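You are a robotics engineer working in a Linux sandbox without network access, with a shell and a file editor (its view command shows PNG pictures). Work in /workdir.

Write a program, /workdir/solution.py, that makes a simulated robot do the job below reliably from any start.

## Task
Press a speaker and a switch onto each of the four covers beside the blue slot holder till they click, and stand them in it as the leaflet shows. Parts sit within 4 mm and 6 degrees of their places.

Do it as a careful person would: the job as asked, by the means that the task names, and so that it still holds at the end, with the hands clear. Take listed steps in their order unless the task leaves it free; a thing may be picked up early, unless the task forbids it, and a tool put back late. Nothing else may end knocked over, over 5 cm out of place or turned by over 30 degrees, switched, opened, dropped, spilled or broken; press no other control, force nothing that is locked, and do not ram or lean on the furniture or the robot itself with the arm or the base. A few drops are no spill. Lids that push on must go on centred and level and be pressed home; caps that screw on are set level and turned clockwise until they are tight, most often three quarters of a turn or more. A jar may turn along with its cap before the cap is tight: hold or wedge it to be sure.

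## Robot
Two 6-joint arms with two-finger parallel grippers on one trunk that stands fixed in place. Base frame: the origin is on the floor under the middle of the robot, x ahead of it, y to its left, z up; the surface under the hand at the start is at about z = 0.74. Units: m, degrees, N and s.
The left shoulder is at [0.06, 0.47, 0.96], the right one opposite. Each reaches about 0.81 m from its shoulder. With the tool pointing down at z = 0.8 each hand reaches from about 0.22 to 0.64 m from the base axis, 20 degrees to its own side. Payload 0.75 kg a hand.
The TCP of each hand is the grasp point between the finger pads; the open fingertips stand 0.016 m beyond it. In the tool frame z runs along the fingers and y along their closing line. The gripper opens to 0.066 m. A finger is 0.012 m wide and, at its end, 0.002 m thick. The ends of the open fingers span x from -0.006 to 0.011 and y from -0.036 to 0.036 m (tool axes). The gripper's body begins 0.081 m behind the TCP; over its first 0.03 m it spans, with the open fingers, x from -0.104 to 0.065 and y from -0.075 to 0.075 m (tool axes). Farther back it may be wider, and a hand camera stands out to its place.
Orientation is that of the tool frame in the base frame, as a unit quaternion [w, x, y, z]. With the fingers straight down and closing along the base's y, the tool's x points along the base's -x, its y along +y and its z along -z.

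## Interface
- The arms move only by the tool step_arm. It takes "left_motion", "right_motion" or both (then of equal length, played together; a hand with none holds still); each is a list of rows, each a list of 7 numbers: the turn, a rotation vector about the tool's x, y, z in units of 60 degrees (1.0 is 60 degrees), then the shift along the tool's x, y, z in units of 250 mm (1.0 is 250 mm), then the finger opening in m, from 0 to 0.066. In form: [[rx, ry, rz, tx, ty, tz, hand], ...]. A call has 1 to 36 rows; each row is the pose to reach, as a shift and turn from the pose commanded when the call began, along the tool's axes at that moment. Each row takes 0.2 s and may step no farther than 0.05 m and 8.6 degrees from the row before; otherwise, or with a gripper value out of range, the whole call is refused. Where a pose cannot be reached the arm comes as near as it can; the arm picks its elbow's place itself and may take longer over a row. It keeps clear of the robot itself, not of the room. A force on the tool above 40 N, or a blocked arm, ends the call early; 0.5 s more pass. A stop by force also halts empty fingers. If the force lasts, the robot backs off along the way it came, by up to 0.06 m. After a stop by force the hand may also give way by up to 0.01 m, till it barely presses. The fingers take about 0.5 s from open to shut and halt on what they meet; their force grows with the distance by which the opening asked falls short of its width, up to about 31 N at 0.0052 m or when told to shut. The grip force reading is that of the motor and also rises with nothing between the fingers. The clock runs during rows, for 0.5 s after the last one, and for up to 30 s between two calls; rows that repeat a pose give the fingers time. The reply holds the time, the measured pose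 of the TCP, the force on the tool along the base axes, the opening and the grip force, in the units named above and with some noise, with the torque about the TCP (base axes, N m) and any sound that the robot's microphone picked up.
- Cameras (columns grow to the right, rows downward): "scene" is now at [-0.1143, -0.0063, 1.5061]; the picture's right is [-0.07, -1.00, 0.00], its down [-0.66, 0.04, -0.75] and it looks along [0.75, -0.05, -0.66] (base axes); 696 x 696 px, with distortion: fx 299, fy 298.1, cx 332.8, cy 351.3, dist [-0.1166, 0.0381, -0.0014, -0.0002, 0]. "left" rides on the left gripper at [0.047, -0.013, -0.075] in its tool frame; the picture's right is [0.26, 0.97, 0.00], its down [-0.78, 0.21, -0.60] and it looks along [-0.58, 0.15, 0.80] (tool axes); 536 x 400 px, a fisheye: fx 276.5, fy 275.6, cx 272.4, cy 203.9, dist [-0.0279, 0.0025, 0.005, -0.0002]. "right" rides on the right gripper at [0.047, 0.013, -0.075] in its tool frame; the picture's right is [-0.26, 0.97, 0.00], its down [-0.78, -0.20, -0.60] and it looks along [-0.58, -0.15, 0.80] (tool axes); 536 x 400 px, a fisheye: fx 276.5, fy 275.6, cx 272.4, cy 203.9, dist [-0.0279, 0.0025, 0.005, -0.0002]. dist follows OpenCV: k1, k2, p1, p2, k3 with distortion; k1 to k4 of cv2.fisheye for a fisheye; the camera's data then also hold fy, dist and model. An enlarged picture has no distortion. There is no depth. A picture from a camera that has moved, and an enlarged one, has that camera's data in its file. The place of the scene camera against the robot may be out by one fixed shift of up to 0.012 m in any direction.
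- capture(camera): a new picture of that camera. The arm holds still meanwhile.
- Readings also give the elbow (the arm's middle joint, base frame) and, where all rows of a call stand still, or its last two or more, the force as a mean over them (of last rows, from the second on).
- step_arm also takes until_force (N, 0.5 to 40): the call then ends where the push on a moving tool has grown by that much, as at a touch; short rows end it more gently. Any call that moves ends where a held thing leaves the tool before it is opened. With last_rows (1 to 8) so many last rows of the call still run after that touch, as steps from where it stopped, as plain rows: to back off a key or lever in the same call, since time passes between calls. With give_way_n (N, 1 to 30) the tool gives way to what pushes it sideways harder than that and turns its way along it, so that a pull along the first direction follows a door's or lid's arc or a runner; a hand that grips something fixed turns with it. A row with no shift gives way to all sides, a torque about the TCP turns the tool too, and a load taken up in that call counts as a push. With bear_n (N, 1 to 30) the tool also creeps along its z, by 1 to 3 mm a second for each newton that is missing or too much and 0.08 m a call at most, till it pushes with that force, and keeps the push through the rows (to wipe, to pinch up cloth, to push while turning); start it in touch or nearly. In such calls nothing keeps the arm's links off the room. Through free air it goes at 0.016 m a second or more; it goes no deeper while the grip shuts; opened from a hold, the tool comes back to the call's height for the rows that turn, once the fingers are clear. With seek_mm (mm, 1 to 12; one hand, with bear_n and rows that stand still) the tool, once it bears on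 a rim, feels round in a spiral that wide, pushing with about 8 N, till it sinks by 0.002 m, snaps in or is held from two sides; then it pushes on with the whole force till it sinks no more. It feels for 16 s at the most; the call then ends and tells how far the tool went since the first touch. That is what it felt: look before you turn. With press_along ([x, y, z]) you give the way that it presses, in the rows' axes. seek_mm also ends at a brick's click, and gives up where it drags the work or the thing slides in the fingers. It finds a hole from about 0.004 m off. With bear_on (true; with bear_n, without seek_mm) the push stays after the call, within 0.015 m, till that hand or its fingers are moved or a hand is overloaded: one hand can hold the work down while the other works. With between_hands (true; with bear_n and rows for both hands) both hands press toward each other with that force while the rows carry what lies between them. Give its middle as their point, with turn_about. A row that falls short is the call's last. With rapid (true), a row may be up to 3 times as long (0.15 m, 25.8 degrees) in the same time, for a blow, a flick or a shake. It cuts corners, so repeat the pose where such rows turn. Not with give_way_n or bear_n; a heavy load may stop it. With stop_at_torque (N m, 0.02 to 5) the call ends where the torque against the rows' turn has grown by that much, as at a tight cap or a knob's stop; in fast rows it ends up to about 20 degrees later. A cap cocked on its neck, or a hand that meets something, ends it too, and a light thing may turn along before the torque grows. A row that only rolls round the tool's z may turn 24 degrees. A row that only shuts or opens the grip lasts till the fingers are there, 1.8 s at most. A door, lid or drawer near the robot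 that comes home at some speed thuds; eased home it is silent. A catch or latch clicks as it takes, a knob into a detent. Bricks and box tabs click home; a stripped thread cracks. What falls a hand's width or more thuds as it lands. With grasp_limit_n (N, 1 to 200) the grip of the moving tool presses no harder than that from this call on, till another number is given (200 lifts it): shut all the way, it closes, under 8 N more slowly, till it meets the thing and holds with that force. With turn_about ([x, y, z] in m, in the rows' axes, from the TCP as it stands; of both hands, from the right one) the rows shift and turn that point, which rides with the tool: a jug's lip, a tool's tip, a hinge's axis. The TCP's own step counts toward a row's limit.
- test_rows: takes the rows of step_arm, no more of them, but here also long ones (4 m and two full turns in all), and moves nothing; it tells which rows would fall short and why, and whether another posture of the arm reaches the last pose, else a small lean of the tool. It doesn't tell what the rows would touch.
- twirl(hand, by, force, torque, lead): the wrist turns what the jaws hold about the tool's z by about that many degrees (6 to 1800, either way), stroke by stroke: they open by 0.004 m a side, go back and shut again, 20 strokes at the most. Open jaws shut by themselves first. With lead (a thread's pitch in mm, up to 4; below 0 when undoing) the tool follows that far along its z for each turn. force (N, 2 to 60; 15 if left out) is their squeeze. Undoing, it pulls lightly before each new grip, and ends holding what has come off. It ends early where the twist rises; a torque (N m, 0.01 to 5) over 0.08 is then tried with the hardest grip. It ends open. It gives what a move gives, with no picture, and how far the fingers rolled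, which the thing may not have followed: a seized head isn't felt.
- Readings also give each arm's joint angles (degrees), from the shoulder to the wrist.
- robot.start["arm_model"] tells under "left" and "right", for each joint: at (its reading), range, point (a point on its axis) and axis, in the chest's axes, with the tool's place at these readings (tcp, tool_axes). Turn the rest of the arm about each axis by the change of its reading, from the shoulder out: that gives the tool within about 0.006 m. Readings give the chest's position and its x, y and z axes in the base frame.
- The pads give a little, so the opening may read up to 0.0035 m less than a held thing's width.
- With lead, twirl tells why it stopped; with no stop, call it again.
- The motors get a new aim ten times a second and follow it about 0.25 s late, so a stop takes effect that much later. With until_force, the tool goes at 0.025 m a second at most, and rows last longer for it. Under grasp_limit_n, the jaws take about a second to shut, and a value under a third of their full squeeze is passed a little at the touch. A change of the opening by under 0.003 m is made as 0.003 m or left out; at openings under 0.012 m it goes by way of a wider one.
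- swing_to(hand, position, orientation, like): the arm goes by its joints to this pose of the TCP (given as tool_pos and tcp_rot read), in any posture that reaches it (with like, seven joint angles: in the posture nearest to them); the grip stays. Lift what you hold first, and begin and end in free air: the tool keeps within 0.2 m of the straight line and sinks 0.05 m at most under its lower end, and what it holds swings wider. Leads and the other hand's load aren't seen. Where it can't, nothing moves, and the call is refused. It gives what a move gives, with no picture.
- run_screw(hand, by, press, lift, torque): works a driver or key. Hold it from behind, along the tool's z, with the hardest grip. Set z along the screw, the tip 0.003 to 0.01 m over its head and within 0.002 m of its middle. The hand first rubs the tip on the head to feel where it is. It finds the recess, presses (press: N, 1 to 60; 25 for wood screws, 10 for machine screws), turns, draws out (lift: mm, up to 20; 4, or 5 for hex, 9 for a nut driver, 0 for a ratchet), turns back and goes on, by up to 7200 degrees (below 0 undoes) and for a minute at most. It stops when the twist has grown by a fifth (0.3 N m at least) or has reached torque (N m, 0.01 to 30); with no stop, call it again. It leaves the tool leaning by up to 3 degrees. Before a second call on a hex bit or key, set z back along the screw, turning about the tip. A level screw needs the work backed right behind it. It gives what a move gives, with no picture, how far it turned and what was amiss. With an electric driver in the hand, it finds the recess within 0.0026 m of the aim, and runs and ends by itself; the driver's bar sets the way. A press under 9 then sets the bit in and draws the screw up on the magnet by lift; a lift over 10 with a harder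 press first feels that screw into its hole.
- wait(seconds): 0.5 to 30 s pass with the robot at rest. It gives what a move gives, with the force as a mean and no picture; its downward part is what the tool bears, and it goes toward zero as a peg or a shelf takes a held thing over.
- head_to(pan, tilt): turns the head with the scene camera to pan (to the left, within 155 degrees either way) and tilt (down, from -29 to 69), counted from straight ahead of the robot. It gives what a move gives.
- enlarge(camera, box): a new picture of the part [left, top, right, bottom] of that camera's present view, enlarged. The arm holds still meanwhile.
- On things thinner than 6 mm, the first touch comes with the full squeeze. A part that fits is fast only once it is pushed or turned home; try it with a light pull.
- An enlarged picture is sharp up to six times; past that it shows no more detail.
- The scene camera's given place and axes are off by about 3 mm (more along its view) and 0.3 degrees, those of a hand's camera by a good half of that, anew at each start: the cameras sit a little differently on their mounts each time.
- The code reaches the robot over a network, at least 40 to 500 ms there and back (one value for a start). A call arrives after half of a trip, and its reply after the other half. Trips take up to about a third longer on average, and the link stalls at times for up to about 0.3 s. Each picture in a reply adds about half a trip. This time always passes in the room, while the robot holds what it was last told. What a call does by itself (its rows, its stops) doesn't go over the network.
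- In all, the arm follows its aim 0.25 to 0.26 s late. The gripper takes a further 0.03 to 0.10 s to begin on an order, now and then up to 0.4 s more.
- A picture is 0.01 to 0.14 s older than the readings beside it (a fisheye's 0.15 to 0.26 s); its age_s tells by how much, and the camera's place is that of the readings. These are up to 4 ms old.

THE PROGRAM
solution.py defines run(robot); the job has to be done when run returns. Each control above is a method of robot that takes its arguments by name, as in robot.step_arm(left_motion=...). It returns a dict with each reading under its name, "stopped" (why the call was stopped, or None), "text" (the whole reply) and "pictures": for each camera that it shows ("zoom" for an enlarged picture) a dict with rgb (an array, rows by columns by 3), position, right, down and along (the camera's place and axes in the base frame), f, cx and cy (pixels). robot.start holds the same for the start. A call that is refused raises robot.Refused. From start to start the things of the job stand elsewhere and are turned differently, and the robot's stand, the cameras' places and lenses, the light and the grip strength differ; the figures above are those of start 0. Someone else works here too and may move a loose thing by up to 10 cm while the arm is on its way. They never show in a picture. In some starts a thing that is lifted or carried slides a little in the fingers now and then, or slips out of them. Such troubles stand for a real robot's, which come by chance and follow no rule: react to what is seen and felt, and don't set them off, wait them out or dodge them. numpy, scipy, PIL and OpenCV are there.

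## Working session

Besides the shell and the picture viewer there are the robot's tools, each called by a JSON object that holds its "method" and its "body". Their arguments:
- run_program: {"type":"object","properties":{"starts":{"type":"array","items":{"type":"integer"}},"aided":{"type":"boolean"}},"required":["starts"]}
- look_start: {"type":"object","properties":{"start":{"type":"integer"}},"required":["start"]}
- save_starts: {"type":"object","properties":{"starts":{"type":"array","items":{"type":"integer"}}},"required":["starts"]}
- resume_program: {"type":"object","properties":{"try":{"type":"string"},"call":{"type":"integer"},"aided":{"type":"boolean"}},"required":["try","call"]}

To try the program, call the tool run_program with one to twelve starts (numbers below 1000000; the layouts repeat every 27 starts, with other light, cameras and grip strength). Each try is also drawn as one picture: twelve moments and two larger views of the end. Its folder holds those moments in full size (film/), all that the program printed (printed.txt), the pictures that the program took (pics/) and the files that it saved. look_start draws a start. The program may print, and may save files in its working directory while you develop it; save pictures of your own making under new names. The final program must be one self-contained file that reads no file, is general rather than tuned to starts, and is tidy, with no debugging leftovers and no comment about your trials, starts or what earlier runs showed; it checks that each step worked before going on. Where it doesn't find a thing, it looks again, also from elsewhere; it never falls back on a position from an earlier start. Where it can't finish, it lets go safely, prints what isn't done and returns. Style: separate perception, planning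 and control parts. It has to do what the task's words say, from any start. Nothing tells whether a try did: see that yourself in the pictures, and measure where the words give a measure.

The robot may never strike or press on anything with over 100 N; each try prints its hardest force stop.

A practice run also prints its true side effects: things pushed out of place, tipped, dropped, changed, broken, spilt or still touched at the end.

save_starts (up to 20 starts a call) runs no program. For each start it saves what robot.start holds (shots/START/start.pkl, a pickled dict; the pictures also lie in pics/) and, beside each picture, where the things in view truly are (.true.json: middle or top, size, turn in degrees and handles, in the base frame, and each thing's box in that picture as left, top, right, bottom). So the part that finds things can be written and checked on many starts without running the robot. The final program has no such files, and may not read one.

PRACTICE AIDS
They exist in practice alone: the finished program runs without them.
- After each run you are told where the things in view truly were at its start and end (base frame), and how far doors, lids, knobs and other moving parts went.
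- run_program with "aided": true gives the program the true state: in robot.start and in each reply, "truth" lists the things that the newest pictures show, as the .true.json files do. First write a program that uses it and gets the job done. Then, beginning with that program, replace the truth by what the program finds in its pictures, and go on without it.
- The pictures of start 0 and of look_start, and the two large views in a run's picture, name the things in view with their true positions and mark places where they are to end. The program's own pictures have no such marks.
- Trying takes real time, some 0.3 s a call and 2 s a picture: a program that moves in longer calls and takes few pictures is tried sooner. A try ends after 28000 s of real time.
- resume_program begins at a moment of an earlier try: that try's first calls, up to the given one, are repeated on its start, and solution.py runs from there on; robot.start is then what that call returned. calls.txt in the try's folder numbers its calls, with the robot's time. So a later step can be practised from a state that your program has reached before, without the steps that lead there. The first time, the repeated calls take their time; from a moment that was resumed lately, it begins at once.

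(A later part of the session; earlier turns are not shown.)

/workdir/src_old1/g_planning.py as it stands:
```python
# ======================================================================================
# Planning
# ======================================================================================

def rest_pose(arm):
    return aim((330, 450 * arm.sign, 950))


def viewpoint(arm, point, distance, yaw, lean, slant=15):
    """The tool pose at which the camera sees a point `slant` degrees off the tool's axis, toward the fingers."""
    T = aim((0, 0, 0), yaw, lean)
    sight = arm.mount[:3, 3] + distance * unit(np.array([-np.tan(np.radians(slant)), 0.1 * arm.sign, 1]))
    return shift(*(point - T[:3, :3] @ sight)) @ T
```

```bash
cd /workdir && cat src/g_planning.py
```

```text
# ======================================================================================
# Planning: grasps, places and routes. Costs are in rough units of bother, infinite where it can't be done.
# ======================================================================================

class Grasp:
    """A way to hold a thing: the tool's pose T in its frame, the opening before and the reading after."""

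    def __init__(self, tips, opening, width, cost=0.0):
        self.T, self.opening, self.width, self.cost = tips @ shift(*-TIP), opening, width, cost


# A cover is held across its batteries, a speaker by its magnet. A switch is fitted while held by its sides; as it
# lies on one of them, a first hand takes it by the ends of its flange.
COVER_GRASPS = [Grasp(shift(-16, 47, 4.8 + abs(lean) / 15) @ turn(y=lean) @ turn(z=a) @ DOWN, 54, 34.4, abs(lean) / 25)
                for lean in (0, 12, -12, 23, -23, 33, -33) for a in (0, 180)]
SPEAKER_GRASPS = [Grasp(shift(z=3.6) @ turn(z=a) @ DOWN, 19, 13.2, abs(wrap(a - 90)) / 200)
                  for a in (90, 65, 115, -90, -65, -115)]
FITTING_GRASPS = [Grasp(shift(z=1.5) @ turn(x=lean) @ turn(z=a) @ DOWN, 20, 6.0, abs(lean) / 8)
                  for lean in (0, 15, -15) for a in (90, -90)]
SIDE_GRASPS = [Grasp(shift(z=3.5) @ turn(x=roll) @ turn(z=a) @ DOWN @ shift(z=2), opening, 6.0, cost)
               for roll in range(-180, 180, 20) for a in (90, -90) for opening, cost in ((20, 0.5), (13, 1.5))]
END_GRASPS = [Grasp(shift(z=0.3 + off) @ turn(y=roll) @ turn(x=skew) @ turn(z=a) @ DOWN @ shift(z=depth), opening, 26.8,
                    abs(skew) / 5 + (2.2 - depth) ** 2 + (35 - opening) / 3 + abs(off) / 3)
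              for roll in range(-180, 180, 10) for skew in (0, 12, -12) for a in (0, 180)
              for depth in (2.2, 1.4, 0.4) for opening, off in ((35, 0), (32, 0), (35, 2.5), (35, -2.5))]
ACROSS_GRASPS = [Grasp(shift(0, -1.5, 3) @ turn(y=side) @ turn(x=lean) @ turn(z=a) @ DOWN @ shift(z=depth), 21, 13.5,
                       1 + (2.2 - depth)) for side in (90, -90) for lean in (0, 15, -15, 30, -30)
                 for a in (90, -90) for depth in (2.2, 1.0)]

HOVER = 45.0
DRAG_OPENINGS = {"cover": 24.0, "switch": 7.0}
TRUNK = Solid([(1, 0, 0), (0, 0, 1), (0.7, 0, 0.7)], (190, 840, 721))
HAND_CORNERS = np.array([(x, s * y, z) for x in (-104, 65) for s in (1, -1) for y, z in ((75, -81), (40, -170))])


def cheapest(options):
    """The option, a tuple that begins with its cost, that costs least; None where none can be done."""
    return min((option for option in options if option[0] < np.inf), key=lambda option: option[0], default=None)


def tilt(T):
    return angle_between(T[:3, 2], -UP)


def strain(arm, *poses):
    """How awkward the worst of these poses is for the arm."""
    worst = 0.0
    for T in poses:
        q = arm.posture(T)
        if q is None:
            return np.inf
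        shortfalls = np.maximum(0, (52 - q[2], 30 - q[4], 20 - arm.chain.room(q),
                                    5 - TRUNK.distance(apply(T, HAND_CORNERS)).min()))
        worst = max(worst, np.sum((shortfalls / 10) ** 2) + abs(q[5]) / 500)
    return worst


class Workspace:
    """Judges poses of the hands among the things on the table, leaving out those `without`."""

    def __init__(self, scene, *without):
        self.relief = scene.relief(*without)
        self.margins = [self.relief.widened(by) for by in (1, 3, 8)]

    def crowding(self, T, *openings):
        """How near the hand at this pose comes to things, at any of the openings."""
        points = apply(T, np.vstack([hand_points(round(opening)) for opening in openings]))
        near, fair, wide = (relief.clearance(points) < 0.3 for relief in self.margins)
        return np.inf if near else 2.0 * fair + 0.4 * wide

    def cost(self, arm, T, grasp):
        """Of coming down to a thing at the pose T and gripping it."""
        tool = T @ grasp.T
        if tilt(tool) > 50:
            return np.inf
        cost = grasp.cost + strain(arm, tool, shift(z=HOVER + 25) @ tool) + (tilt(tool) / 30) ** 2
        return cost if cost == np.inf else cost + self.crowding(tool, grasp.opening, grasp.width + 2)

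    def room(self, arm, q):
        """The height of the arm and its load over what lies near beneath."""
        points = [hand_points(round(max(arm.opening, arm.asked_opening)))]
        if arm.held:
            points += [apply(inv(arm.grasp), hull) for hull in HULLS[arm.held.kind]]
        T, _, joints = arm.chain.joints(q + arm.offsets)
        forearm = np.linspace(joints[2], joints[4], 12) - 55 * UP
        return self.margins[-1].clearance(apply(arm.base, np.vstack([apply(T, np.vstack(points)), forearm])))

    def route(self, arm, goal):
        """Postures that lead through free air to the posture `goal`: up, across and down."""
        def raised(q, height, drawn_in):
            q = q.copy()
            while arm.place(q)[2, 3] < height and q[1] > -40 and q[2] < 160:
                q += (0, -1.5, drawn_in, 0, 0, 0)
            return q

        def least_room(way):
            return min(self.room(arm, q) for a, b in zip(way, way[1:])
                       for q in np.linspace(a, b, 2 + int(np.abs(b - a).max() / 4)))

        wanted, tried = min(30.0, self.room(arm, arm.q), self.room(arm, goal)) - 3, []
        for height, drawn_in in itertools.product((0, 820, 860, 900, 950, 1000, 1070), (0.0, 0.8)):
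            way = [arm.q, raised(arm.q, height, drawn_in), raised(goal, height, drawn_in), goal]
            tried.append((least_room(way), way[1:]))
            if tried[-1][0] >= wanted:
                break
        room, way = max(tried, key=lambda option: option[0])
        if room < min(wanted, 5):
            raise Trouble(f"there is no free way for the {arm.side} arm")
        return way


def viewpoint(arm, point, distance, yaw, lean, slant=15):
    """The tool pose at which the camera sees a point `slant` degrees off the tool's axis, toward the fingers."""
    T = aim((0, 0, 0), yaw, lean)
    sight = arm.mount[:3, 3] + distance * unit(np.array([-np.tan(np.radians(slant)), 0.1 * arm.sign, 1]))
    return shift(*(point - T[:3, :3] @ sight)) @ T


def plan_far_look(arm, point, roll, lean):
    """A posture for a look at a whole cover, as near to the roll and lean wished as the arm's reach allows."""
    poses = [viewpoint(arm, point, 250 + 40 * k, arm.bearing(point) + arm.sign * roll * 0.7 ** k, lean + 7 * k)
             for k in range(4)]
    return next((arm.posture(T) for T in poses if strain(arm, T) < 3), None)


def plan_hover(arm, T, point):
    """A tool pose over the pose T, moved along its x as far as it can be to look down on a point."""
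    along = unit(T[:3, 0] * (1, 1, 0))
    by = (point - apply(T, (-5, 0, 0))) @ along * along
    poses = [shift(*share * by + HOVER * UP) @ T for share in (1, 0.7, 0.4)]
    return next((T for T in poses if strain(arm, T) < 4), shift(z=HOVER) @ T)


def plan_close_look(space, arm, point, roll):
    """The posture nearest to the one wished for a close look at a point of the table."""
    options = []
    for more_roll, lean, farther in itertools.product((0, 20, -20, 45, -45), (0, 10, 20, 30), (0, 25, 60)):
        yaw = arm.bearing(point) + arm.sign * (roll + more_roll)
        q = arm.posture(viewpoint(arm, point, 140 + farther, yaw, lean, 20))
        if q is not None and space.room(arm, q) > 12:
            options.append((abs(more_roll) + 2 * abs(lean) + farther, q))
            if options[-1][0] == 0:
                break
    if not options:
        raise Trouble(f"the {arm.side} hand cannot come near {point.round()}")
    return cheapest(options)[1]


def plan_side_looks(space, arm, T):
    """Postures from which the knob under a switch at the pose T shows, the best first."""
    options = []
    for side, skew, lean in itertools.product((0, 180), (0, 18, -18), (25, 33, 17)):
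        tool = viewpoint(arm, apply(T, SWITCH_MIDDLE), 150, yaw_of(T) + side + skew, lean, 20)
        cost = strain(arm, tool) + abs(skew) / 10 + abs(lean - 25) / 5
        if cost < np.inf and space.room(arm, arm.posture(tool)) > 8:
            options.append((cost, arm.posture(tool)))
    return sorted(options, key=lambda option: option[0])


# ---- covers

def entry(stand, grasp):
    """The tool's poses from before a slot over its front lip, to its taller back wall, and down along that."""
    return [stand @ shift(0, up, out) @ grasp for up, out in ((58, 40), (38, 18), (27, 12), (26, -3), (14, -2), (2, -1))]


def plan_standing(space, arm, T, stand):
    """The cost and the grasp for taking a cover from the pose T to its stand."""
    return cheapest((space.cost(arm, T, grasp) + strain(arm, *entry(stand, grasp.T)[::5]), grasp)
                    for grasp in COVER_GRASPS)


def plan_carrying(space, arms, T, target):
    """The cost, the arm and the grasp for taking a lying cover from the pose T to the target."""
    starts = [(space.cost(arm, T, grasp), arm, grasp) for arm in arms for grasp in COVER_GRASPS]
    return cheapest((cost + space.cost(arm, target, grasp), arm, grasp) for cost, arm, grasp in starts if cost < np.inf)


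def plan_fitting(arm, seat, grasps):
    """The cost and the grasp, out of these, with which the arm can bring a part down to its seat."""
    return cheapest((grasp.cost + strain(arm, seat @ grasp.T, shift(z=HOVER) @ seat @ grasp.T), grasp)
                    for grasp in grasps) or (np.inf, None)


def bench_cost(space, arms, T, stand, missing):
    """Of fitting the missing parts to a cover at the pose T and then standing it."""
    standing = plan_standing(space, arms[0], T, stand)
    cost = standing[0] if standing else np.inf
    if "speaker" in missing:
        cost += plan_fitting(arms[0], T @ SEATS["speaker"], SPEAKER_GRASPS[::3])[0]
    if "switch" in missing:
        costs = [plan_fitting(arm, T @ SEATS["switch"], FITTING_GRASPS)[0] for arm in arms]
        cost += min(costs[0] / 2, 6) + costs[1]
    return cost


def bench_places(arms, free):
    """Free poses for a cover with the seats of its parts in reach, the likeliest first."""
    def stretch(arm, points, easy):
        return (np.maximum(0, np.linalg.norm(points[:, :2] - arm.shoulder[:2], axis=1) - easy) / 12) ** 2

    (left, right), found = arms, []
    places = np.array([(x, y, TABLE) for x in range(260, 480, 5) for y in range(-140, 140, 5)], float)
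    for yaw in range(0, 360, 10):
        speaker_seat, switch_seat, grip = (places + apply(turn(z=yaw), T[:3, 3])
                                           for T in (*SEATS.values(), COVER_GRASPS[0].T))
        cost = (stretch(left, speaker_seat, 560) + np.minimum(stretch(left, switch_seat, 560) / 2, 6)
                + stretch(right, switch_seat, 560) + stretch(left, grip, 575) / 10)
        near = np.flatnonzero(cost < 14)
        room = free.at(places[near, None] + apply(turn(z=yaw), FOOTPRINT)).min(1)
        cost = np.where(room >= 7.5, cost[near] + np.maximum(0, 18 - room) / 4, np.inf)
        for _ in range(3):
            if cost.min(initial=np.inf) < np.inf:
                best = places[near[cost.argmin()]]
                found.append((cost.min(), flat(*best[:2], yaw)))
                cost[np.linalg.norm(places[near] - best, axis=1) < 25] = np.inf
    return sorted(found, key=lambda place: place[0])


def in_reach(scene, arms, cover):
    space = Workspace(scene, cover)
    return any(space.cost(arm, cover.T, grasp) < 5 for arm in arms for grasp in COVER_GRASPS)


def plan_bench(scene, arms, cover, stand, missing, *ignored):
    """Where to work on a cover: the cost, its pose there, and the arm and grasp that bring it, if it has to move."""
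    space, options = Workspace(scene, cover, *ignored), []
    options.append((bench_cost(space, arms, cover.T, stand, missing) - 3, cover.T, None, None))
    for rough, T in bench_places(arms, scene.free_room(cover, *ignored, overhang=16))[:40]:
        carrying = plan_carrying(space, arms, cover.T, T)
        if carrying:
            options.append((rough / 2 + carrying[0] + bench_cost(space, arms, T, stand, missing), T, *carrying[1:]))
    return cheapest(options)


def plan_aside(scene, arms, cover):
    """The cost, the pose, the arm and the grasp for putting a cover out of the way, to the right."""
    space, free = Workspace(scene, cover), scene.free_room(cover)
    targets = [flat(x, y, yaw_of(cover.T)) for x in range(300, 560, 20) for y in range(-420, -140, 20)]
    targets = [T for T in targets if free.at(apply(T, FOOTPRINT)).min() > 12 and gap(T, cover.T)[0] > 60]
    plans = [(T, plan_carrying(space, arms, cover.T, T)) for T in targets]
    return cheapest((plan[0] + T[1, 3] / 100, T, *plan[1:]) for T, plan in plans if plan)


def plan_dragging(scene, arms, cover):
    """For a cover out of reach: the cost, the arm, its tool's pose on the bare plate, and the shift to make."""
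    free, right = scene.free_room(cover), arms[1]
    wrists = [apply(cover.T @ grasp.T, right.chain.wrist) for grasp in COVER_GRASPS[:10]]
    footprint, strokes = apply(cover.T, FOOTPRINT), []
    at_first = free.at(footprint).min()
    for heading in range(90, 300, 10):
        way, least = apply(turn(z=heading), (1, 0, 0)), 25.0
        for length in range(10, 200, 10):
            room = free.at(footprint + length * way).min()
            if room < min(at_first + length / 10 - 2, 9):
                break
            least = min(least, room + max(0, 40 - length) / 2)
            beyond = np.linalg.norm(wrists + length * way - right.shoulder, axis=1).min() - 555
            if length >= 30:
                strokes.append((max(0, beyond) / 8 + length / 60 + (25 - least) / 8, length * way))
    if not strokes:
        return None
    cost, by = cheapest(strokes)
    space, touches = Workspace(scene), []
    for arm, x, y, lean, roll in itertools.product(arms, (-45, -15, 10, 28), (-60, -20, 15), (0, 10, 20, 30, 38),
                                                   (0, 25, -25)):
        spot = apply(cover.T, (x, y, PLATE + TIP_WIDTH / 2 * np.sin(np.radians(lean))))
        T = aim(spot, arm.bearing(spot) + roll, lean) @ shift(*-TIP)
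        bother = strain(arm, T, shift(z=HOVER) @ T, shift(*by) @ T) + lean / 15 + np.hypot(x, y) / 60 + abs(roll) / 80
        if bother < np.inf:
            bother += 2 * space.crowding(shift(z=2) @ T, DRAG_OPENINGS["cover"]) + 2 * (arm is not right)
            touches.append((cost + bother, arm, inv(cover.T) @ T, by))
    return cheapest(touches)


def plan_next_cover(scene, arms, covers, stand, missing):
    """What to do next so that one of these covers comes to lie where it can be worked on: a name and its details."""
    def benches(ignored):
        plans = [(plan_bench(scene, arms, cover, stand, missing, *ignored), cover) for cover in near]
        return cheapest((plan[0], cover, *plan[1:]) for plan, cover in plans if plan) or (np.inf,)

    def in_the_way(things, T):
        return min(things, key=lambda thing: min(np.linalg.norm(apply(T, FOOTPRINT) - p, axis=1).min()
                                                 for p in thing.hulls()[0][::4]))

    near, loose = [cover for cover in covers if in_reach(scene, arms, cover)], scene.switches + scene.speakers
    plain = benches([])
    if plain[0] > 10:
        cleared = benches(loose)
        if cleared[0] + 8 < plain[0]:
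            return "clear", in_the_way(loose, cleared[2]), cleared[2]
    if plain[0] < np.inf:
        return "bring", *plain[1:]
    crowded = benches(loose + scene.covers)
    if crowded[0] < np.inf and scene.covers[1:]:
        other = in_the_way([cover for cover in scene.covers if cover is not crowded[1]], crowded[2])
        aside = plan_aside(scene, arms, other)
        if aside:
            return "put aside", other, *aside[1:]
    drags = [(plan_dragging(scene, arms, cover), cover) for cover in covers if cover not in near]
    drag = cheapest((plan[0], cover, *plan[1:]) for plan, cover in drags if plan)
    if not drag:
        raise Trouble("no cover can be brought to where both hands reach")
    return "drag", *drag[1:]


# ---- speakers and switches

def plan_handover(space, giver, taker, held, seat):
    """How a switch passes from the hand that holds it at the pose `held` in its frame to the one that fits it.

    Gives the cost, the switch's pose between the hands, and the taker's grasp.
    """
    apart = angle_between(held[:3, 2], -UP)
    fittings = sorted((plan_fitting(taker, seat, [grasp]) for grasp in FITTING_GRASPS), key=lambda plan: plan[0])[:2]
    if apart < 84 or fittings[0][1] is None:
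        return None
    across, options = unit(held[:3, 2] * (1, 1, 0) + (1e-6, 0, 0)), []
    upright = turn(z=-np.degrees(np.arctan2(across[1], across[0])))
    height = TABLE + 50 + max(0, apart - 105) * 1.2
    for x, y, heading, share in itertools.product((320, 370), (-25, 25), (-30, 0, 30), (0.5, 0.4, 0.6)):
        T = shift(x, y, height) @ turn(z=heading - 90 * giver.sign) @ turn(y=share * apart) @ upright
        for fitting, grasp in (plan for plan in fittings if plan[1]):
            cost = (fitting + strain(giver, T @ held, T @ held @ shift(z=-40)) + abs(share - 0.5)
                    + strain(taker, T @ grasp.T, T @ grasp.T @ shift(z=-HOVER)))
            options.append((cost + max(0, 100 - apart) / 8 + (height - TABLE - 50) / 25, T, grasp))
    for cost, T, grasp in sorted(options, key=lambda option: option[0]):
        for lift in (0, 20, 45) if cost < np.inf else ():
            hands = np.vstack([apply(T @ held, hand_points(35)), apply(T @ grasp.T, hand_points(20))])
            if space.margins[-1].clearance(hands) + lift > 15:
                return cost + lift / 25, shift(z=lift) @ T, grasp
    return None


def resting(kind, held, opening):
    """How a small part lies, over the origin, when the hand that holds it at the pose `held` sets it down."""
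    ups = [UP] if kind == "speaker" else [(1, 0, 0), (-1, 0, 0), UP]
    rest = min((turning(up, UP) for up in ups), key=lambda T: tilt(T @ held))
    rest = blend(turning((rest @ held)[:3, 2], -UP) @ rest, rest, min(1.0, 38 / max(tilt(rest @ held), 1)))
    fingers = apply(rest @ held, hand_points(round(opening)))
    return shift(z=0.8 - np.vstack([fingers] + [apply(rest, hull) for hull in HULLS[kind]])[:, 2].min()) @ rest


def plan_setting_down(scene, arms, arm, keep_free=()):
    """The cost and the pose in which to lay the small part that the arm holds on the bare mat."""
    free, space, opening = scene.free_room(arm.held), Workspace(scene, arm.held), arm.opening + 9
    rest = resting(arm.held.kind, arm.grasp, opening)
    places = np.array([(x, y, TABLE) for x in range(264, 480, 8) for y in range(-100, 330, 8)], float)
    room = free.at(places)
    for T in keep_free:
        room = np.minimum(room, Solid.box((*-COVER_HALF, -9), (*COVER_HALF, 9)).placed(T).distance(places) - 10)
    cost = np.maximum(0, 36 - room) / 6 + 5 * np.maximum(0, 17 - room) + np.abs(places[:, 1] - 100) / 100
    for one, scale in ((arm, 4), (arms[0], 15)):
        cost += np.maximum(0, np.linalg.norm(places[:, :2] - one.shoulder[:2], axis=1) - 550) / scale
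    options = []
    for k in np.argsort(cost)[:100:3]:
        for yaw in range(0, 360, 30):
            T = flat(*places[k, :2], yaw) @ rest
            bother = cost[k] + strain(arm, T @ arm.grasp, shift(z=HOVER) @ T @ arm.grasp)
            if bother < np.inf:
                options.append((bother + min(30, space.crowding(shift(z=2) @ T @ arm.grasp, opening)), T))
    return cheapest(options)


def plan_freeing(scene, arms, part, failed):
    """To draw a switch into the open: the cost, the arm, its tool's pose on the switch's top, and the shift."""
    corners, space = np.vstack(part.hulls()), Workspace(scene, part)
    free = scene.free_room(part, level=corners[:, 2].min() - TABLE + 3)
    ways = [apply(turn(z=heading), (22, 0, 0)) for heading in range(0, 360, 15)]
    by = max(ways, key=lambda by: sum(np.minimum(free.at(corners + t * by), 16).sum() for t in (0.25, 0.5, 1)))
    spot, touches = np.r_[apply(part.T, SWITCH_MIDDLE)[:2], corners[:, 2].max()], []
    along = np.degrees(np.arctan2(-part.T[0, 1], part.T[1, 1]))
    for arm, roll, lean in itertools.product(arms, (0, 180, 35, -35, 145, -145, 90, -90), (0, 12, 24)):
        T = aim(spot, arm.bearing(spot), lean) @ turn(z=arm.bearing(spot) - along + roll) @ shift(*-TIP)
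        cost = 10 + strain(arm, T, shift(z=HOVER) @ T, shift(*by) @ T) + lean / 8 + abs(np.sin(np.radians(roll)))
        if cost < np.inf:
            cost += space.crowding(shift(z=2) @ T, DRAG_OPENINGS["switch"]) / 2 + like_failed(T, failed)
            touches.append((cost, arm, inv(part.T) @ T, by))
    return cheapest(touches)


def like_failed(T, failed):
    """What it costs more to try a pose of the tool like those that have failed."""
    return 3 * sum(alike(T, other, (10, 20)) for other in failed)


def plan_picking(scene, arms, part, seat, failed):
    """The cost, the arm and the grasp for a small part, and what follows: to "fit", "hand over" or "set down".

    With no seat the part is only to be moved away.
    """
    space = Workspace(scene, part)
    grasps = SPEAKER_GRASPS if part.kind == "speaker" else FITTING_GRASPS + SIDE_GRASPS + END_GRASPS + ACROSS_GRASPS
    grasps = [grasp for grasp in grasps if (part.T @ grasp.T)[2, 2] < -0.6]
    picks = []
    for arm, grasp in itertools.product(arms, grasps):
        cost = space.cost(arm, part.T, grasp)
        if cost < np.inf:
            picks.append((cost + like_failed(part.T @ grasp.T, failed), arm, grasp))
    options = []
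    for cost, arm, grasp in sorted(picks, key=lambda pick: pick[0])[:60]:
        if options and cheapest(options)[0] <= cost:
            break
        options.append((cost + (0 if seat is None else 9), arm, grasp, "set down"))
        if seat is not None and grasp.width > 20:
            handover = plan_handover(space, arm, arms[arm is arms[0]], grasp.T, seat)
            options += [(cost + 1 + handover[0], arm, grasp, "hand over")] if handover else []
        elif seat is not None and grasp in FITTING_GRASPS + SPEAKER_GRASPS:
            options.append((cost + plan_fitting(arm, seat, [grasp])[0], arm, grasp, "fit"))
    return cheapest(options)
```

```bash
cd /workdir && cat src/e_arm.py
```

```text
# ======================================================================================
# Control: one arm with its gripper and camera. Poses are true ones, not those of the readings.
# ======================================================================================

class Trouble(Exception):
    """A step did not work."""


class Stopped(Trouble):
    """A move was ended early by the robot."""


OPEN = 66.0
REST = np.array([0.0, -14.0, 124.0, 0.0, 70.0, 0.0])
STIFFNESS = np.array([43.0, 284.0, 284.0, 10.4, 37.0, 10.4])     # of the joints, N m per radian


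class Arm:
    def __init__(self, robot, side):
        self.robot, self.side = robot, side
        self.sign = 1 if side == "left" else -1
        self.chain = Chain(robot.start["arm_model"][side], robot.start["chest position"])
        self.shoulder = self.chain.shoulder
        self.offsets, self.base = np.zeros(6), np.eye(4)
        self.held, self.grasp, self.snapped = None, None, False
        self.read(robot.start)
        self.lens = View(robot.start["pictures"][side])
        self.mount = inv(self.tool) @ self.lens.T
        self.command, self.asked_opening = self.q.copy(), self.opening
        self.heading = np.zeros(6)

    # ---- readings

    def read(self, reply):
        """Takes in a reply; the tool's pose in it sharpens the rounded joint angles."""
        def value(name):
            return np.array(reply[f"{self.side}_{name}"], float)

        q, T = value("joint angles")[Chain.USED], pose(from_quaternion(value("tcp_rot")), 1000 * value("tool_pos"))
        reached, J = self.chain.jacobian(q)
        error = np.r_[T[:3, 3] - reached[:3, 3], rotvec(T[:3, :3] @ reached[:3, :3].T)]
        self.q = q + np.linalg.solve(J.T @ J + 4 * np.eye(6), J.T @ error)
        self.opening = 1000 * float(value("opening"))
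        self.force = value("mean force" if f"{self.side}_mean force" in reply else "ft_force")
        self.snapped |= "snap" in str(reply.get("heard"))

    def place(self, q):
        return self.base @ self.chain.forward(q + self.offsets)

    @property
    def tool(self):
        return self.place(self.q)

    @property
    def load(self):
        """The pose of the thing held."""
        return self.tool @ inv(self.grasp)

    @property
    def fingers(self):
        return [solid.grown(0.5).placed(self.tool) for solid in finger_solids(self.opening)]

    @property
    def parked(self):
        return np.abs(self.q - REST).max() < 3

    def bearing(self, point):
        return np.degrees(np.arctan2(point[1] - self.shoulder[1], point[0] - self.shoulder[0]))

    def look(self, point, span):
        """An enlarged picture, about `span` mm wide at that point."""
        self.lens.T = self.tool @ self.mount
        size = np.array(self.lens.rgb.shape[1::-1])
        half = min(self.lens.f[0] * span / 2 / np.linalg.norm(point - self.lens.eye), size[1] / 2)
        middle = np.clip(self.lens.pixels(np.asarray(point, float)), half, size - half)
        box = [int(a) for a in np.r_[middle - half, middle + half]]
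        view = View(self.robot.enlarge(camera=self.side, box=box)["pictures"]["zoom"])
        view.T, view.screens = self.tool @ self.mount, self.fingers
        return view

    # ---- kinematics

    def solve(self, T, near):
        q = self.chain.inverse(inv(self.base) @ T, near + self.offsets)
        return None if q is None else q - self.offsets

    def posture(self, T):
        """The joint angles for a pose, well away from a straight elbow or wrist; None if there are none."""
        q = self.chain.posture(inv(self.base) @ T)
        if q is None or q[2] < 30 or q[4] < 15 or abs(q[3]) > 150 or self.chain.room(q - self.offsets) < 4:
            return None
        return q - self.offsets

    def line(self, T, q, pace):
        """Joint angles along the straight line from the posture q to the pose T."""
        start, path = self.place(q), []
        distance, angle = gap(start, T)
        for t in easing(max(distance / pace, angle * 3 / pace)):
            q = self.solve(blend(start, T, t), q)
            if q is None or self.chain.room(q) < 1:
                raise Trouble(f"the {self.side} arm cannot reach {T[:3, 3].round()}")
            path.append(q)
        return path

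    def sweep(self, goal, q, pace):
        """Joint angles evenly from the posture q to the posture `goal`."""
        distance = gap(self.place(q), self.place(goal))[0]
        return [q + t * (goal - q) for t in easing(max(distance / pace, np.abs(goal - q).max() * 3 / pace))]

    @staticmethod
    def play_of(q):
        """How far the command must lie from a joint to move it backward and forward."""
        return (np.array([-0.12, -1.85 - 0.023 * q[1], -0.7, -0.1, -0.1, -0.05]),
                np.array([0.14, -0.25, 0.0, 0.1, 0.1, 0.05]))

    # ---- moves

    def call(self, control, **arguments):
        try:
            reply = control(**arguments)
        except self.robot.Refused as refusal:
            raise Trouble(f"{self.side} arm: {refusal}") from None
        self.read(reply)
        return reply

    def send(self, commands, **options):
        """Plays joint commands as rows."""
        fine = [self.command]
        for command in commands:
            distance, angle = gap(self.chain.forward(fine[-1]), self.chain.forward(command))
            fine += list(np.linspace(fine[-1], command, 2 + int(max(distance / 110, angle / 20)))[1:])
        for first in range(1, len(fine), 36):
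            origin = inv(self.chain.forward(self.command))
            poses = [origin @ self.chain.forward(c) for c in fine[first:first + 36]]
            rows = [[float(a) for a in np.r_[rotvec(T) / 60, T[:3, 3] / 250, self.asked_opening / 1000]] for T in poses]
            rapid = (np.array([gap(a, b) for a, b in zip([np.eye(4)] + poses, poses)]) > (48, 8.3)).any()
            reply = self.call(self.robot.step_arm, **{f"{self.side}_motion": rows}, rapid=bool(rapid), **options)
            self.command = fine[first:first + 36][-1]
            if reply["stopped"]:
                self.command = self.q.copy()
                raise Stopped(f"{self.side} arm: {reply['stopped']}")

    def lead(self, path):
        """Commands that make the joints follow a path in spite of their friction."""
        commands, command, before = [], self.command, self.q
        for k, q in enumerate(path):
            low, high = self.play_of(q)
            way = np.sign(q - before) * (np.abs(q - before) > 0.01)
            ahead = np.where(way > 0, high, low)
            taken_up = np.where(way != 0, before + ahead, command)
            if k == 0 and np.abs(taken_up - command).max() > 0.8:
                commands.append(taken_up)
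            command, before = np.where(way != 0, q + ahead, command), q
            self.heading = np.where(way != 0, way, self.heading)
            commands.append(command)
        return commands

    def follow(self, path):
        self.send(self.lead(path))

    def move(self, *poses, pace=35):
        """Along straight lines through the poses, `pace` mm a row at most."""
        path = [self.q]
        for T in poses:
            path += self.line(T, path[-1], pace)
        self.follow(path[1:])

    def travel(self, postures, pace=50):
        """By the joints through the postures."""
        path = [self.q]
        for q in postures:
            if np.abs(q - path[-1]).max() > 0.2:
                path += self.sweep(q, path[-1], pace)
        self.follow(path[1:])

    def swing(self, q):
        """To a posture by the robot's own joint move, which also makes the commanded pose known."""
        command = q + np.mean(self.play_of(q), 0)
        aimed = self.chain.forward(command)
        self.call(self.robot.swing_to, hand=self.side, position=[float(a) for a in aimed[:3, 3] / 1000],
                  orientation=to_quaternion(aimed), like=[float(a) for a in np.insert(q, 2, 0)])
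        self.command, self.heading = command, np.zeros(6)

    def inner_command(self):
        """The joint command that the robot holds: its wrist settles a little off the turn asked."""
        aimed, command = self.chain.forward(self.command)[:3, 3], np.r_[self.command[:3], self.q[3:]]
        for _ in range(2):
            T, J = self.chain.jacobian(command)
            command[:3] += np.linalg.solve(J[:3, :3], aimed - T[:3, 3])
        return command

    def nudge(self, goal, point=TIP):
        """A short shift, with no turn asked, that brings a point of the tool to the goal."""
        inner = self.inner_command()
        low, high = self.play_of(self.q)
        lag = inner - self.q
        low = np.where((self.heading < 0) & (lag < low + 0.3) | (lag < low), lag, low)
        high = np.where((self.heading > 0) & (lag > high - 0.3) | (lag > high), lag, high)
        low[3:] = high[3:] = 0
        rates = np.linalg.inv(self.chain.jacobian(inner)[1])[:, :3]

        def outcome(by):
            return np.clip(self.q, inner + rates @ by - high, inner + rates @ by - low)

        wanted = goal - apply(self.tool, point)
        by = least_squares(lambda by: np.r_[apply(self.place(outcome(by)), point) - goal, 0.03 * (by - wanted)],
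                           wanted, x_scale=5.0).x
        start, before = self.chain.forward(self.command), self.q
        count = 1 + int(np.linalg.norm(by) / 3)
        self.send([self.chain.inverse(shift(*by * (k + 1) / count) @ start, self.command) for k in range(count)])
        self.heading = np.where(np.abs(self.q - before) > 0.03, np.sign(self.q - before), self.heading)

    def creep(self, goal, way, tolerance, point=TIP, stride=2.2, touch=4.0):
        """Brings a point of the tool to the goal along `way`, in short steps; False where it meets something."""
        free = self.force @ way
        for _ in range(int(max(0, (goal - apply(self.tool, point)) @ way) / stride) + 3):
            error = goal - apply(self.tool, point)
            ahead = error @ way
            if ahead < tolerance and np.linalg.norm(error - ahead * way) < tolerance * (1 if ahead > 0 else 2):
                break
            self.nudge(goal - way * (ahead - np.clip(ahead, 0, stride)), point)
            if free - self.force @ way > touch:
                return False
        return True

    def approach(self, T, start, tolerance=0.3, point=TIP, way=None):
        """Comes to a pose along the fingers, creeping over the last `start` mm."""
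        way = T[:3, 2] if way is None else way
        self.move(shift(*(-start * way)) @ T, pace=20)
        return self.creep(apply(T, point), way, tolerance, point)

    def drag(self, T, force):
        """Along a straight line to the pose, bearing down with that force by way of the joints' softness."""
        commands = self.lead([self.q] + self.line(T, self.q, 10))
        self.send([c + np.degrees(np.degrees(-force * self.chain.jacobian(c)[1][2]) / 1000 / STIFFNESS)
                   for c in commands])

    def press_home(self, force, width):
        """Presses down while feeling round for the seat, `width` mm at most; tells whether something snapped."""
        along = [float(a) for a in -self.chain.forward(self.command)[2, :3]]
        try:
            self.send([self.command] * 3, bear_n=force, seek_mm=width, press_along=along)
        except Stopped:
            pass
        self.command, self.heading = self.q.copy(), np.zeros(6)
        return self.snapped

    def grip(self, opening, limit=200):
        self.asked_opening = opening
        self.send([self.command], grasp_limit_n=limit)

    def let_go(self, opening):
        self.held = None
        self.grip(opening)


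def easing(rows):
    """Fractions of a way that takes about so many rows at full pace, with a gentle start and end."""
    count = int(np.ceil(rows))
    if rows < 0.15:
        return np.ones(1)
    speeds = np.r_[0.4, np.ones(count), 0.45, 0.12]
    return np.cumsum(speeds) / speeds.sum()


class Head:
    """The camera on the robot's head, set once to look at the table."""

    def __init__(self, robot):
        self.robot, self.shift = robot, np.eye(4)
        robot.head_to(pan=0, tilt=52)
        self.whole = View(robot.capture(camera="scene")["pictures"]["scene"])

    def look(self, point, span):
        """An enlarged picture, about `span` mm wide at that point."""
        middle = self.whole.pixels(np.asarray(point, float))
        half = self.whole.f[0] * span / 2 / np.linalg.norm(point - self.whole.eye)
        box = [int(a) for a in np.r_[middle - half, middle + half]]
        view = View(self.robot.enlarge(camera="scene", box=box)["pictures"]["zoom"])
        view.T = self.shift @ view.T
        return view
```

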